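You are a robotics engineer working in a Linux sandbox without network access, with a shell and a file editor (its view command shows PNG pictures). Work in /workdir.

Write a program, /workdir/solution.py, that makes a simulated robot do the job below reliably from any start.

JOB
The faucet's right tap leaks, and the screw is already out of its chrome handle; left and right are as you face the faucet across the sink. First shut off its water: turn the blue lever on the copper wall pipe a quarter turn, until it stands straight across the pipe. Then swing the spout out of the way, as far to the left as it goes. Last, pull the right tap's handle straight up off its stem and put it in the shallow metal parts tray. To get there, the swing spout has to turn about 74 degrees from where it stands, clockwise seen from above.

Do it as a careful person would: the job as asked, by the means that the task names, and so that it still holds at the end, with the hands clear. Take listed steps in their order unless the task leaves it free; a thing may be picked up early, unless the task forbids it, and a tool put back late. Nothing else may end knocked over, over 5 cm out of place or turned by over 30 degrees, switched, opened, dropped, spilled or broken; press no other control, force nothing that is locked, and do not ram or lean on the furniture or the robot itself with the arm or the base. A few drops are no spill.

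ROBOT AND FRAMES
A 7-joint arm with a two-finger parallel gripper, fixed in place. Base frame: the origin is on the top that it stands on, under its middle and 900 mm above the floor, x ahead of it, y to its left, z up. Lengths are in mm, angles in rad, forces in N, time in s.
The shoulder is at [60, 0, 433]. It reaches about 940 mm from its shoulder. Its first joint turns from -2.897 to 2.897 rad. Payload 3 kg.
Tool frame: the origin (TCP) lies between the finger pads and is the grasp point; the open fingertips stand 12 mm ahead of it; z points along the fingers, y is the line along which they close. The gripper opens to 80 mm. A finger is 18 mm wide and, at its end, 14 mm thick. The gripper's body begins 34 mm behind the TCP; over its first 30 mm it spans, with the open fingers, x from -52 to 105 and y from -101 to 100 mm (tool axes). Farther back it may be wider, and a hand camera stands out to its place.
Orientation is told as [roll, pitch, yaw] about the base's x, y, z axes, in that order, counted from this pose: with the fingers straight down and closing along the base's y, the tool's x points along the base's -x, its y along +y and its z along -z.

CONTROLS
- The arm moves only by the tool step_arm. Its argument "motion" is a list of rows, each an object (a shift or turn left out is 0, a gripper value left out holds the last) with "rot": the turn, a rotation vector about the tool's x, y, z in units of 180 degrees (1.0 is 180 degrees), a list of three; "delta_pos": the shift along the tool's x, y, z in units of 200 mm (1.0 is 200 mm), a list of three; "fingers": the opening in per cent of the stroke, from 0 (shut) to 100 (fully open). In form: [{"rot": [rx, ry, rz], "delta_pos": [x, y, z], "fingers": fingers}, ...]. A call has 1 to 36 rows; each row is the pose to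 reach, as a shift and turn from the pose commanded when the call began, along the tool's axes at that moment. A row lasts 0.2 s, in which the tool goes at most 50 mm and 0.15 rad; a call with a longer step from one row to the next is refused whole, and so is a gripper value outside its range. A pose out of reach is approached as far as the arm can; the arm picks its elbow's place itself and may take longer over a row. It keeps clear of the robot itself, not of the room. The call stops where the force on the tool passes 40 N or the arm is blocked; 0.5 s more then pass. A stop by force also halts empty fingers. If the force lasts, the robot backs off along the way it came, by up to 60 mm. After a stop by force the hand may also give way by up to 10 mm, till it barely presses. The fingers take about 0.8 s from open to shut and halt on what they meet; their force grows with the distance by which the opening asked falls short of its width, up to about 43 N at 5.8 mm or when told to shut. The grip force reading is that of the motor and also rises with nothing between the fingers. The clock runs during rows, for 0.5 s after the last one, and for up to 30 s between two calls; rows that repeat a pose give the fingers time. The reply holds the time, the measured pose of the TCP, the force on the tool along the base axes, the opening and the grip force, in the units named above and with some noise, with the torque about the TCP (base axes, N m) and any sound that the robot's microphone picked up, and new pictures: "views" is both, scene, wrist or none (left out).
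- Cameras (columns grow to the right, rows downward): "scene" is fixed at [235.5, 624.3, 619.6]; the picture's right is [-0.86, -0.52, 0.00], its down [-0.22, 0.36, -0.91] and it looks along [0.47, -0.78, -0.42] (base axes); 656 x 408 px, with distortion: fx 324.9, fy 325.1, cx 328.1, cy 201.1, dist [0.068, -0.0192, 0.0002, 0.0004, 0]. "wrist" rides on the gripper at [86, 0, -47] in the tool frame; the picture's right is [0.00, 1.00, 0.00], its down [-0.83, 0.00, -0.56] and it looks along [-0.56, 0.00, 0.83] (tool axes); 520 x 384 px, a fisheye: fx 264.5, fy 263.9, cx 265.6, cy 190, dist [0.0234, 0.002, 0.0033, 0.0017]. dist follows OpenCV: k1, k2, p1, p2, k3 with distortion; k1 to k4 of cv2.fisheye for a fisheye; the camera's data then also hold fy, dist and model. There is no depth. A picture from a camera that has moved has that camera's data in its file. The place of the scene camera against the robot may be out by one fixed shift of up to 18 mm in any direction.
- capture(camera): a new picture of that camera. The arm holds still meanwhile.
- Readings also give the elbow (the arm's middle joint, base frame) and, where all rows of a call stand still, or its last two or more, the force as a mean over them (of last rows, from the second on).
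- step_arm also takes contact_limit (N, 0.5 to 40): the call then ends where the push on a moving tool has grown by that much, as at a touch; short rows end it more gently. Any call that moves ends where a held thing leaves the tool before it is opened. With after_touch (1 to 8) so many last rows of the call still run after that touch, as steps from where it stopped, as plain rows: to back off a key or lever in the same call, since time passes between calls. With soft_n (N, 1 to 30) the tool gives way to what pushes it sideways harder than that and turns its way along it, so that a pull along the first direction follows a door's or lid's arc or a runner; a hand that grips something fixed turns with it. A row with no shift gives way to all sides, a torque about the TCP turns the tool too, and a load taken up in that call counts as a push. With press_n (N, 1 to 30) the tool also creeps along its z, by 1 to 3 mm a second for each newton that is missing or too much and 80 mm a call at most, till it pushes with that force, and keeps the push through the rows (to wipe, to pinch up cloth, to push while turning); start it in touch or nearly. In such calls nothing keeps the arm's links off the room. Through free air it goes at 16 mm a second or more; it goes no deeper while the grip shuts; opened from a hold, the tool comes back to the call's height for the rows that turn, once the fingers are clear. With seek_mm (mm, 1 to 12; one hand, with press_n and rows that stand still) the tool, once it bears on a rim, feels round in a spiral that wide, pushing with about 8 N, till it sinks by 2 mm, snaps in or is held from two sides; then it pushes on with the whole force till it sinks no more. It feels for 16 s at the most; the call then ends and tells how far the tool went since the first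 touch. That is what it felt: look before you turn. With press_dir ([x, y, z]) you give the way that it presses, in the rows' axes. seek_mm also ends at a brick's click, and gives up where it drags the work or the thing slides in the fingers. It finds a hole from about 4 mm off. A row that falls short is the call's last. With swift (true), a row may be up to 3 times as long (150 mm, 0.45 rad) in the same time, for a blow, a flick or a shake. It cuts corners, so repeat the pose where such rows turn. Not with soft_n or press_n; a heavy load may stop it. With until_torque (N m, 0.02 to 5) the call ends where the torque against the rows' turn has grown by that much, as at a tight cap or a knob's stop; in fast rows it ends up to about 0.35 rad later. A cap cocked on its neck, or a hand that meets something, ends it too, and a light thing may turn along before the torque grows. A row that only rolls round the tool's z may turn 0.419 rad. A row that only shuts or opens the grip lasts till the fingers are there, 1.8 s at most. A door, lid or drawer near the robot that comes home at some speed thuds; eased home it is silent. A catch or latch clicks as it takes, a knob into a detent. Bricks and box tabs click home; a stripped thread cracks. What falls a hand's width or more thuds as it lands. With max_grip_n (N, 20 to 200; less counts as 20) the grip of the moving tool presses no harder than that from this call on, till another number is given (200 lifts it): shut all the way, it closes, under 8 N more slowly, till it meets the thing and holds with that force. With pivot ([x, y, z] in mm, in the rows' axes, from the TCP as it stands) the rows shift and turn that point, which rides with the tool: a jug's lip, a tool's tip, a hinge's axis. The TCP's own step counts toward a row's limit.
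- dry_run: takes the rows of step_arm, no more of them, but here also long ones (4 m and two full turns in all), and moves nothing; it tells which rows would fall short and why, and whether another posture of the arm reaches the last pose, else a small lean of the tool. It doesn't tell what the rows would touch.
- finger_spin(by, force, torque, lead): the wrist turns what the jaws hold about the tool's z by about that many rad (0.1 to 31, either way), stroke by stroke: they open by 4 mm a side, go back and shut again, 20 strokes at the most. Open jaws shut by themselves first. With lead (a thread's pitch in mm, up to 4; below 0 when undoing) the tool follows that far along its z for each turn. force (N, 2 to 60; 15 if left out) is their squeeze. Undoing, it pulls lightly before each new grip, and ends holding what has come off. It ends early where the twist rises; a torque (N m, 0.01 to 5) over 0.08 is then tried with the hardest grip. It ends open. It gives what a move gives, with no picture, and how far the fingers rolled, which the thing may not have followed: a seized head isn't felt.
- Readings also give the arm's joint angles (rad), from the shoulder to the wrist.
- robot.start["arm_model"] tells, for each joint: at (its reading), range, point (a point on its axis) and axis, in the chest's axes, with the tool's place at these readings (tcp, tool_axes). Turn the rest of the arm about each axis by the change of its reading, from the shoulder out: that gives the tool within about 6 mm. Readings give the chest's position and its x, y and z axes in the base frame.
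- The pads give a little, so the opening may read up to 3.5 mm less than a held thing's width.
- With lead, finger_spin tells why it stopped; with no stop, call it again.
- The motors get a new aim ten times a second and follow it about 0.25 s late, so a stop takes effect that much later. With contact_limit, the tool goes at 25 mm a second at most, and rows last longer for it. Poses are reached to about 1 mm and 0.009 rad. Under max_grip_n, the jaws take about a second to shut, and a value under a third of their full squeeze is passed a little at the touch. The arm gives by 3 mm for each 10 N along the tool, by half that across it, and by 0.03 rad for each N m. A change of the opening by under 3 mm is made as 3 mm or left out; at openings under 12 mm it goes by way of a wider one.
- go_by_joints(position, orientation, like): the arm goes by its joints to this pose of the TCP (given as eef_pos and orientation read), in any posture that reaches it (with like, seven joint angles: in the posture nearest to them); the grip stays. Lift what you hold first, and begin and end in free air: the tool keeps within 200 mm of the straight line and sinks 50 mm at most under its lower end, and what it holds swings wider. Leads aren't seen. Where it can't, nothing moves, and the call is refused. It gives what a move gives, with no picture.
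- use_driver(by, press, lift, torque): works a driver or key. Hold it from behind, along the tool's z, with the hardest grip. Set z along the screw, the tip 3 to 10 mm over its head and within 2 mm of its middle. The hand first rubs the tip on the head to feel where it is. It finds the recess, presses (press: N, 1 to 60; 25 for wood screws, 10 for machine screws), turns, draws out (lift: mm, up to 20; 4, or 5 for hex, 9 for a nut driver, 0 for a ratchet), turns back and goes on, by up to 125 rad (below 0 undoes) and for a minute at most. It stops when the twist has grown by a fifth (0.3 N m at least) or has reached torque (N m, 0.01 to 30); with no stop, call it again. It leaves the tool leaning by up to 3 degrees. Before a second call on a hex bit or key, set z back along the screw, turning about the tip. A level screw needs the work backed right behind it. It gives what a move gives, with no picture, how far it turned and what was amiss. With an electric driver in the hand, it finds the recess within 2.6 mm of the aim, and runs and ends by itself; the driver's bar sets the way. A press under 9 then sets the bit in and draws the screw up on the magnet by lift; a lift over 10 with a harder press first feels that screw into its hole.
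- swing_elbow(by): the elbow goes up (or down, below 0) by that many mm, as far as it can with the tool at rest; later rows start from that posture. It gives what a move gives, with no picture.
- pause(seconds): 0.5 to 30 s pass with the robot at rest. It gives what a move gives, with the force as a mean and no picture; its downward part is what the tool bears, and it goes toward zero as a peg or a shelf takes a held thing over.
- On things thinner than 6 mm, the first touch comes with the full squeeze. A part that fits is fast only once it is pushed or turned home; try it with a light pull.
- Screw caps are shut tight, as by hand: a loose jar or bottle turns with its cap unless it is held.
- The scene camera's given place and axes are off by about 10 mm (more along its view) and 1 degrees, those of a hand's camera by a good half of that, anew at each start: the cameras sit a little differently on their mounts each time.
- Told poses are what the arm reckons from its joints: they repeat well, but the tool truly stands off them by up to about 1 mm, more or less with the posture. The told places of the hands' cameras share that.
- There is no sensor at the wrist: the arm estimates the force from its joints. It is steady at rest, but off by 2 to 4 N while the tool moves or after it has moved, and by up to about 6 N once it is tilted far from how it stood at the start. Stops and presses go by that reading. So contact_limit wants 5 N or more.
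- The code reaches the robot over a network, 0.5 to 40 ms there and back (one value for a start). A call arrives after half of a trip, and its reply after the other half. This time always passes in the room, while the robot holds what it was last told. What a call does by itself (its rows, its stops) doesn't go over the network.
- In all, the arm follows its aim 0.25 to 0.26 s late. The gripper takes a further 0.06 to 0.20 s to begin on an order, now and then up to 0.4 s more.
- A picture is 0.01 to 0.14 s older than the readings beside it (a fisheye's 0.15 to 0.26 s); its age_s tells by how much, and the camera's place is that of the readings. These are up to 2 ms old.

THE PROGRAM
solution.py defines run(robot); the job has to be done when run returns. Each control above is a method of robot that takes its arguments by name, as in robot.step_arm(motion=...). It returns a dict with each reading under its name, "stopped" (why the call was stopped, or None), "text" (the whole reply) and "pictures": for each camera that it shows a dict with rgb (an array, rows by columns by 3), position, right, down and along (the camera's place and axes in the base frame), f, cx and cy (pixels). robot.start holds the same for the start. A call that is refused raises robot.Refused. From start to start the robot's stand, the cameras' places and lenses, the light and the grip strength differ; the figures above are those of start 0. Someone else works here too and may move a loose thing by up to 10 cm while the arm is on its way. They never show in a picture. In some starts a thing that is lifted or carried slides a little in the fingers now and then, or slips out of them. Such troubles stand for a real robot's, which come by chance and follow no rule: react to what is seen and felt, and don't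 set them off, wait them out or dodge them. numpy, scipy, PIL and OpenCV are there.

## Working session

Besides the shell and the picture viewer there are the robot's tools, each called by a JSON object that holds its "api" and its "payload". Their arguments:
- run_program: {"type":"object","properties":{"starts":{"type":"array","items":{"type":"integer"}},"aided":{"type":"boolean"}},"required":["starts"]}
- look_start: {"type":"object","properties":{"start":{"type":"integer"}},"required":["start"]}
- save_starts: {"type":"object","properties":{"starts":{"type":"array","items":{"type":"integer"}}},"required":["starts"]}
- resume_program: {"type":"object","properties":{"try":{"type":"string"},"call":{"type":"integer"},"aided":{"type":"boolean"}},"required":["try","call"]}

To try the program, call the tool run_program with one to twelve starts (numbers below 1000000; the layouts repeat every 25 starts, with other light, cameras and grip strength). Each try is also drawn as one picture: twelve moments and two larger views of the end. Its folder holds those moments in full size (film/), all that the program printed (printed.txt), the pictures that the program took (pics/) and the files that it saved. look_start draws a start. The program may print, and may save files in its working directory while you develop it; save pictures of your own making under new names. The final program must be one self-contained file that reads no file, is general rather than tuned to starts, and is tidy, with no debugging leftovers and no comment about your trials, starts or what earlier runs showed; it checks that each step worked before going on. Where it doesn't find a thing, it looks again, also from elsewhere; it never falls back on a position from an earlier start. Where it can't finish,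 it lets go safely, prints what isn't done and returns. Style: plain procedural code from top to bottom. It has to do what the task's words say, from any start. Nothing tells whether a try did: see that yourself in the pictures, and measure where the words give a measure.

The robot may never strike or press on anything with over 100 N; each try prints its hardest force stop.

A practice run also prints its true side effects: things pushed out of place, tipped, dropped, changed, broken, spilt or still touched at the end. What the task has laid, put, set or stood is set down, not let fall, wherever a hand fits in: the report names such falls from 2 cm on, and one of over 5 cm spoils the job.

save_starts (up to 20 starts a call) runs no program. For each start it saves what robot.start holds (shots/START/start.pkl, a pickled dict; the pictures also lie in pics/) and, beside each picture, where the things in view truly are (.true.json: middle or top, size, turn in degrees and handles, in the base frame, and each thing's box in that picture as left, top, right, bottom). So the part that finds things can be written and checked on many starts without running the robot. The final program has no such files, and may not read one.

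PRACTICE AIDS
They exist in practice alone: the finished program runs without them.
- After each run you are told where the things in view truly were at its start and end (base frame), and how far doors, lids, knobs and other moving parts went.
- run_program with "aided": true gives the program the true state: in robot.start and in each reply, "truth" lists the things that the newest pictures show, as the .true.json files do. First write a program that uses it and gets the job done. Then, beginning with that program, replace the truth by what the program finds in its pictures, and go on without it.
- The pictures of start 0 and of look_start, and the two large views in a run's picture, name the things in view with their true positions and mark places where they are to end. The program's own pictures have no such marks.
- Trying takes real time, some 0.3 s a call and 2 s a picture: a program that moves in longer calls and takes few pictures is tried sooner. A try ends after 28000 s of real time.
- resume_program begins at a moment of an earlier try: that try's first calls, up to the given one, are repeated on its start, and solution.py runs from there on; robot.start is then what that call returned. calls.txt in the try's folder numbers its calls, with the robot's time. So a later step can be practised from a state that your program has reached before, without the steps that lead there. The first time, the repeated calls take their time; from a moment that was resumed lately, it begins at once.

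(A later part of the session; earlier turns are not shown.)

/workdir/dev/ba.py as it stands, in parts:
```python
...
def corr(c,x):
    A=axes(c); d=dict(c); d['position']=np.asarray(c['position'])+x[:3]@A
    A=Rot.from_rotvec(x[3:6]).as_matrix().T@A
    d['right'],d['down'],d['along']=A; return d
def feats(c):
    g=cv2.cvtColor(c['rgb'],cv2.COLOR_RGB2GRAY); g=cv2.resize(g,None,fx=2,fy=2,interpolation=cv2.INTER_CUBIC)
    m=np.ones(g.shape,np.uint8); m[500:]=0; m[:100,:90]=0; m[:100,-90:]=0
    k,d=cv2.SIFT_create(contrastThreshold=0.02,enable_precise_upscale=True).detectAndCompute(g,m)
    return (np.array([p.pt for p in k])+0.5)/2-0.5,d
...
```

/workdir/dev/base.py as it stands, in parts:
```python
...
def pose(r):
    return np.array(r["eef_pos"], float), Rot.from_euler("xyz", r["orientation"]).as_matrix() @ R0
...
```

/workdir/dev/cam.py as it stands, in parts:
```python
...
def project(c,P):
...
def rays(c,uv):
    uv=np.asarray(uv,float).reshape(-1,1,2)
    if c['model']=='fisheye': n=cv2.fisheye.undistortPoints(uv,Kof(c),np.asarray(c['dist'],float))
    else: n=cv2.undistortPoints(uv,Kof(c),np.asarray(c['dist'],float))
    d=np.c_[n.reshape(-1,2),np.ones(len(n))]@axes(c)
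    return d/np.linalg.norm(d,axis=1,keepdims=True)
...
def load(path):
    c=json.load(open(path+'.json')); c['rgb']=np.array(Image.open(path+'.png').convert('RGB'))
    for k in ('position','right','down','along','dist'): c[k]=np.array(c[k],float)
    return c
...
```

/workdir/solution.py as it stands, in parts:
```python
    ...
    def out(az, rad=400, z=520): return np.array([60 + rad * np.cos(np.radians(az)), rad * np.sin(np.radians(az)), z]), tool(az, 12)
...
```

View /workdir/dev/a.png

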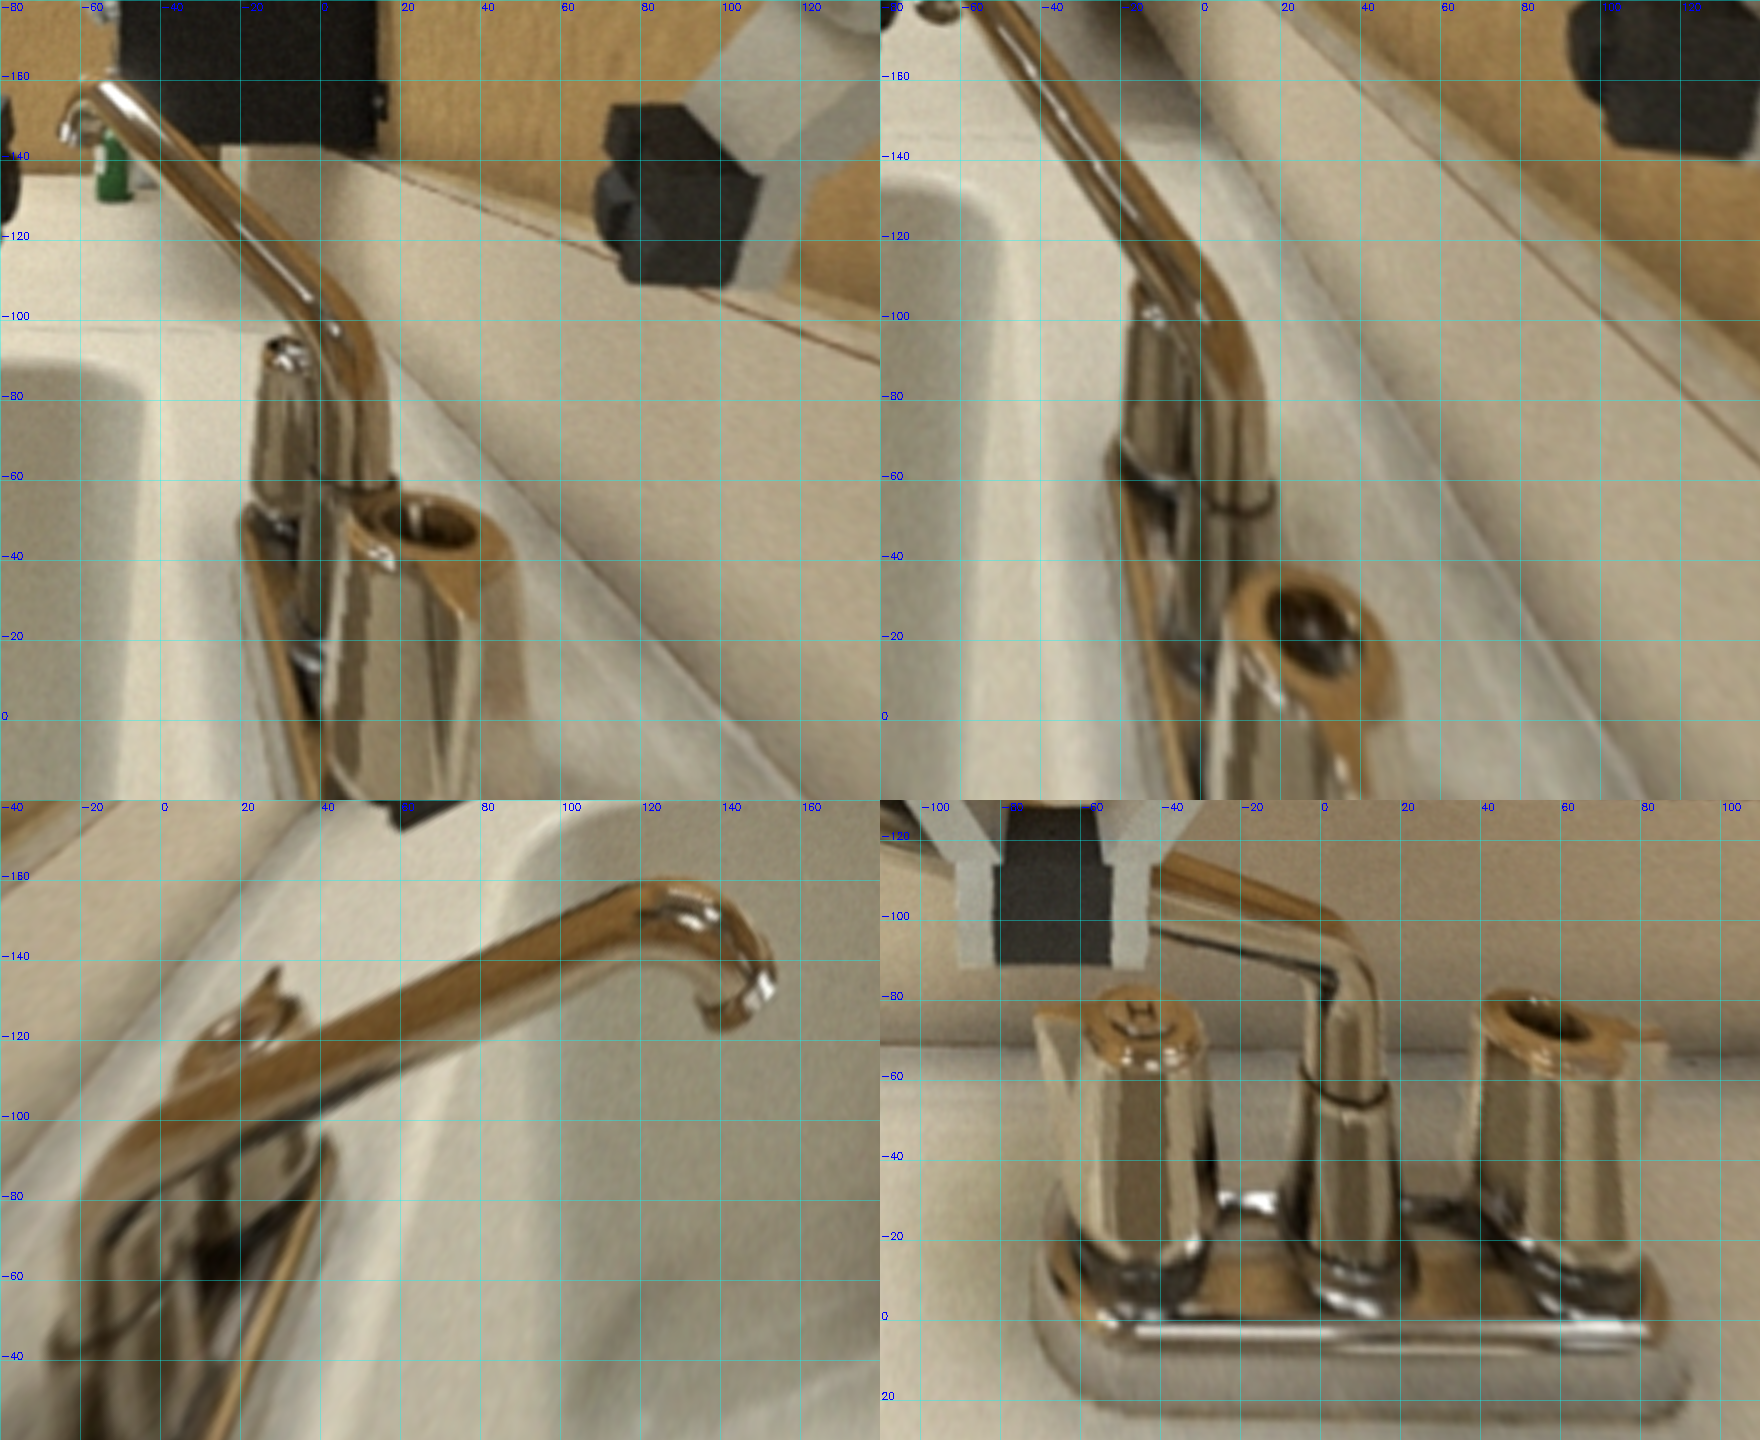

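```bash
cd /workdir && cat > dev/t5.py <<'E'
import sys; sys.path.insert(0,'dev')
from ba import *
log=pickle.load(open('runs/005_start4/log.pkl','rb'))
for l in log:
    p,R=pose(l['r']); c=l['cam']; print(l['tag'],np.round(R.T@(c['position']-p),1),np.round(R.T@c['along'],3),np.round(R.T@c['right'],3),c['age_s'])
# dark dots as truth points
T=log[-1]['truth']
pts=[(550,-5,6),(545,25,6)]
def blue(c):
    f=c['rgb'].astype(float); m=(np.log((f[...,2]+8)/(f[...,0]+8))>0.3).astype(np.uint8)
    return m
obs=[]
x=np.array([3.09,-3.69,-15.76,*np.radians([.5,.06,.06])])
for it in range(3):
  obs=[]
  for l in log:
    c=l['cam']; g=cv2.GaussianBlur(cv2.cvtColor(c['rgb'],cv2.COLOR_RGB2GRAY).astype(np.float32),(0,0),0.7)
    for P in pts:
        u,v=project(corr(c,x),P)
        d=np.linalg.norm(np.array(P)-c['position'])
        if not(15<u<505 and 12<v<250) or d>650: continue
        r=int(264*9/d+1.5); u0,v0=int(round(u)),int(round(v))
        w=g[v0-r:v0+r+1,u0-r:u0+r+1]
        if w.size<(2*r+1)**2: continue
        w=np.clip((np.median(w)+w.min())/2-w,0,None); yy,xx=np.mgrid[-r:r+1,-r:r+1]
        obs.append((c,P,np.array([u0+(w*xx).sum()/w.sum(),v0+(w*yy).sum()/w.sum()]),l['tag']))
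  r=least_squares(lambda x:np.concatenate([project(corr(c,x),P)-uv for c,P,uv,_ in obs]),x,loss='cauchy',f_scale=0.7,x_scale=[1,1,1,.003,.003,.003]);x=r.x
  print(x[:3].round(2),np.degrees(x[3:]).round(2))
for o,e in zip(obs,r.fun.reshape(-1,2)): print(o[3],o[2].round(1),e.round(1))
E
python3 dev/t5.py
```

```text
survey90 [ 85.2  -1.1 -47.9] [-0.563 -0.001  0.826] [-0.001  1.     0.   ] 0.204
survey60 [ 84.8  -0.7 -47.5] [-0.563 -0.002  0.827] [-0.004  1.    -0.001] 0.201
survey30 [ 84.3  -0.6 -47.5] [-0.562 -0.001  0.827] [-0.001  1.     0.   ] 0.206
survey0 [ 84.4   0.5 -47.5] [-0.562 -0.     0.827] [-0.001  1.    -0.   ] 0.203
survey-30 [ 84.6   0.7 -47.9] [-0.562  0.     0.827] [-0.001  1.    -0.001] 0.213
survey-60 [ 84.8   0.8 -47.5] [-0.562 -0.     0.827] [-0.001  1.    -0.   ] 0.204
survey-90 [ 85.6   1.  -47.9] [-0.562 -0.     0.827] [-0.  1.  0.] 0.215
lever1 [ 84.5   0.4 -47.4] [-0.561  0.001  0.828] [-0.     1.    -0.001] 0.188
lever2 [ 84.8  -0.1 -47.5] [-0.563 -0.002  0.827] [-0.002  1.     0.001] 0.209
lever3 [ 84.2   0.4 -47.1] [-0.561  0.001  0.828] [-0.     1.    -0.002] 0.186
shut [ 84.3   0.4 -47.1] [-0.563  0.     0.827] [-0.  1. -0.] 0.207
lever4 [ 84.3   0.  -47. ] [-0.562 -0.     0.827] [-0.001  1.    -0.   ] 0.194
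lever5 [ 84.2  -0.1 -47.6] [-0.561  0.001  0.828] [-0.001  1.    -0.001] 0.211
lever6 [ 84.3  -0.1 -47.4] [-0.562 -0.     0.827] [-0.002  1.    -0.001] 0.208
lever7 [ 84.5   0.4 -47.5] [-0.562 -0.001  0.827] [-0.002  1.    -0.   ] 0.203
faucet1 [ 84.6   0.  -48. ] [-0.563  0.001  0.826] [-0.     1.    -0.002] 0.194
faucet2 [ 84.8  -0.9 -47.7] [-0.563 -0.001  0.827] [-0.002  1.    -0.001] 0.191
faucet3 [ 84.8   0.1 -47.6] [-0.563  0.002  0.826] [ 0.001  1.    -0.001] 0.211
faucet4 [ 84.6   0.1 -47.3] [-0.562  0.001  0.827] [ 0.     1.    -0.002] 0.192
faucet5 [ 84.5   0.2 -47.5] [-0.561 -0.     0.828] [-0.  1. -0.] 0.217
faucet6 [ 84.5   0.4 -47.6] [-0.562  0.     0.827] [ 0.  1. -0.] 0.196
faucet7 [ 85.1  -0.8 -47.7] [-0.562 -0.     0.827] [-0.002  1.    -0.   ] 0.215
faucet8 [ 85.   -0.9 -47.5] [-0.563  0.001  0.827] [-0.     1.    -0.002] 0.19
tray1 [ 84.6  -0.6 -47.5] [-0.563 -0.     0.827] [-0.001  1.    -0.   ] 0.2
tray2 [ 85.1  -1.  -47.6] [-0.563  0.001  0.826] [-0.001  1.    -0.001] 0.188
[ 3.11 -1.93 -9.27] [1.27 0.25 0.02]
[ 3.06 -2.05 -9.  ] [1.28 0.24 0.05]
[ 3.06 -2.05 -9.  ] [1.28 0.24 0.05]
survey30 [145.1  48.7] [-0.  -0.4]
survey30 [158.1  51.6] [-0.1 -0.2]
survey0 [260.2  69.5] [-0.1  0.3]
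survey0 [274.4  67.3] [-0.1  0.4]
survey-30 [375.4  50.2] [ 0.2 -0.7]
survey-30 [386.9  43.2] [ 0.2 -0.7]
lever1 [293.6  29. ] [-1.8 -2.8]
lever1 [311.9  20.3] [-1.5 -2.9]
lever2 [364.7  78.5] [1.  1.2]
lever2 [380.   83.1] [1.  1.3]
lever7 [374.2  49.4] [-0.2  0.2]
lever7 [392.9  48.9] [-0.2  0.2]
tray1 [222.5  70.9] [-0.4  0.3]
tray1 [235.4  99. ] [-0.3  0.8]
tray2 [223.  135.9] [ 0.2 -1.3]
tray2 [239.4 162. ] [ 0.5 -0.3]
```

```bash
cd /workdir && cat > dev/ba2.py <<'E'
import sys; sys.path.insert(0,'dev')
from ba import *
def corr2(c,x):
    d=corr(c,x[:6])
    if len(x)>6:
        d['f']=c['f']*(1+x[6]); d['fy']=c['fy']*(1+x[6]); d['cx']=c['cx']+x[7]*264; d['cy']=c['cy']+x[8]*264
        d['dist']=np.array(c['dist'])+[x[9],0,0,0]
    return d
def matches(C):
    F=[feats(c) for c in C]; loc=[]
    for i in range(len(C)):
        for j in range(i):
            b=np.asarray(C[i]['position'])-C[j]['position']
            if np.linalg.norm(b)<40 or np.linalg.norm(b)>420: continue
            back={m.queryIdx:m.trainIdx for m in cv2.BFMatcher().match(F[j][1],F[i][1])}
            ms=[m for m,n in cv2.BFMatcher().knnMatch(F[i][1],F[j][1],k=2) if m.distance<0.75*n.distance and back[m.trainIdx]==m.queryIdx]
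            if len(ms)<8: continue
            loc.append((i,j,F[i][0][[m.queryIdx for m in ms]],F[j][0][[m.trainIdx for m in ms]]))
    return loc
def epi(C,loc,x):
    D=[corr2(c,x) for c in C]; out=[]
    for i,j,a,b in loc:
        a=rays(D[i],a);b=rays(D[j],b);t=D[i]['position']-D[j]['position'];t=t/np.linalg.norm(t)
        n1=np.cross(t,a);n2=np.cross(t,b)
        out.append(264*(n1*b).sum(1)/np.sqrt((n1**2).sum(1)+(n2**2).sum(1)))
    return out
def solve(C,loc,n):
    x=np.zeros(n)
    rs=epi(C,loc,x); loc=[(i,j,a[abs(r)<15],b[abs(r)<15]) for (i,j,a,b),r in zip(loc,rs) if (abs(r)<15).sum()>=6]
    for sc in (2,1,0.4):
        r=least_squares(lambda x:np.concatenate(epi(C,loc,x)),x,loss='cauchy',f_scale=sc,x_scale=([1,1,1]+[.003]*7)[:n]);x=r.x
    print(len(r.fun),np.median(abs(r.fun)).round(3),x[:3].round(2),np.degrees(x[3:6]).round(2),x[6:].round(4))
    return x,loc
if __name__=='__main__':
    log=pickle.load(open('runs/005_start4/log.pkl','rb'))
    for l in log: print(l['truth'].get('parts tray',{}).get('centre'),end=' ')
    print()
    C=[l['cam'] for l in log]; loc=matches(C)
    x,_=solve(C,loc,6); x,loc=solve(C,loc,10)
    for (i,j,a,b),r in zip(loc,epi(C,loc,x)):
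        if len(r)>25: print(log[i]['tag'],log[j]['tag'],len(r),np.median(r).round(2),np.median(abs(r)).round(2))
E
python3 dev/ba2.py
```

```text
None None None None None None None [520.0, -25.0, 7.0] [520.0, -25.0, 7.0] [520.0, -25.0, 7.0] [520.0, -25.0, 7.0] [520.0, -25.0, 7.0] [520.0, -25.0, 7.0] [520.0, -25.0, 7.0] [520.0, -25.0, 7.0] [520.0, -25.0, 7.0] [520.0, -25.0, 7.0] [520.0, -25.0, 7.0] [520.0, -25.0, 7.0] [520.0, -25.0, 7.0] [520.0, -25.0, 7.0] [520.0, -25.0, 7.0] [520.0, -25.0, 7.0] [520.0, -25.0, 7.0] [520.0, -25.0, 7.0] 
2235 0.711 [ -3.5   -4.36 -13.77] [0.48 0.25 0.49] []
2235 0.684 [ -3.73  -2.47 -11.86] [ 0.63 -0.07  0.46] [-0.0042 -0.0057 -0.0038 -0.0031]
survey60 survey90 56 -0.63 0.81
survey30 survey60 51 0.11 0.53
survey0 survey30 79 0.28 0.5
survey-30 survey30 35 -0.07 0.23
survey-30 survey0 73 -0.31 0.46
survey-60 survey-30 51 0.55 0.7
survey-90 survey-60 28 0.11 0.33
lever1 survey30 48 0.07 0.41
lever1 survey0 84 0.04 0.44
lever1 survey-30 59 -0.28 0.5
lever2 survey0 39 -0.09 0.71
lever2 survey-30 52 0.13 0.65
lever2 survey-60 29 0.14 0.57
lever2 lever1 38 0.58 0.82
lever3 lever1 39 0.04 0.26
shut lever1 36 0.25 0.46
lever4 lever3 61 0.03 0.62
lever4 shut 63 -0.04 0.51
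lever7 survey0 51 0.3 0.83
lever7 survey-30 45 0.33 0.67
lever7 lever1 52 0.78 1.08
lever7 lever2 101 -0.29 0.48
lever7 lever3 43 0.43 0.48
lever7 shut 39 0.06 0.31
faucet3 faucet1 29 0.11 0.26
faucet6 faucet1 49 0.15 0.96
faucet6 faucet3 32 0.64 0.77
faucet7 faucet2 30 -0.85 1.55
faucet8 faucet7 39 -0.36 1.06
tray2 tray1 29 -0.51 0.61
```

```bash
cd /workdir && cat > dev/t6.py <<'E'
import sys; sys.path.insert(0,'dev')
from ba import *
ims=[]
for i in range(25):
    s=pickle.load(open(f'shots/{i}/start.pkl','rb'))
    im=s['pictures']['wrist']['rgb']
    ims.append(np.hstack([im[235:355,100:210],im[235:355,320:430]]))
M=np.vstack([np.hstack(ims[k:k+5]) for k in range(0,25,5)])
Image.fromarray(cv2.resize(M,None,fx=1.6,fy=1.6,interpolation=cv2.INTER_CUBIC)).save('dev/a.png')
E
python3 dev/t6.py
```

```text
(no output)
```

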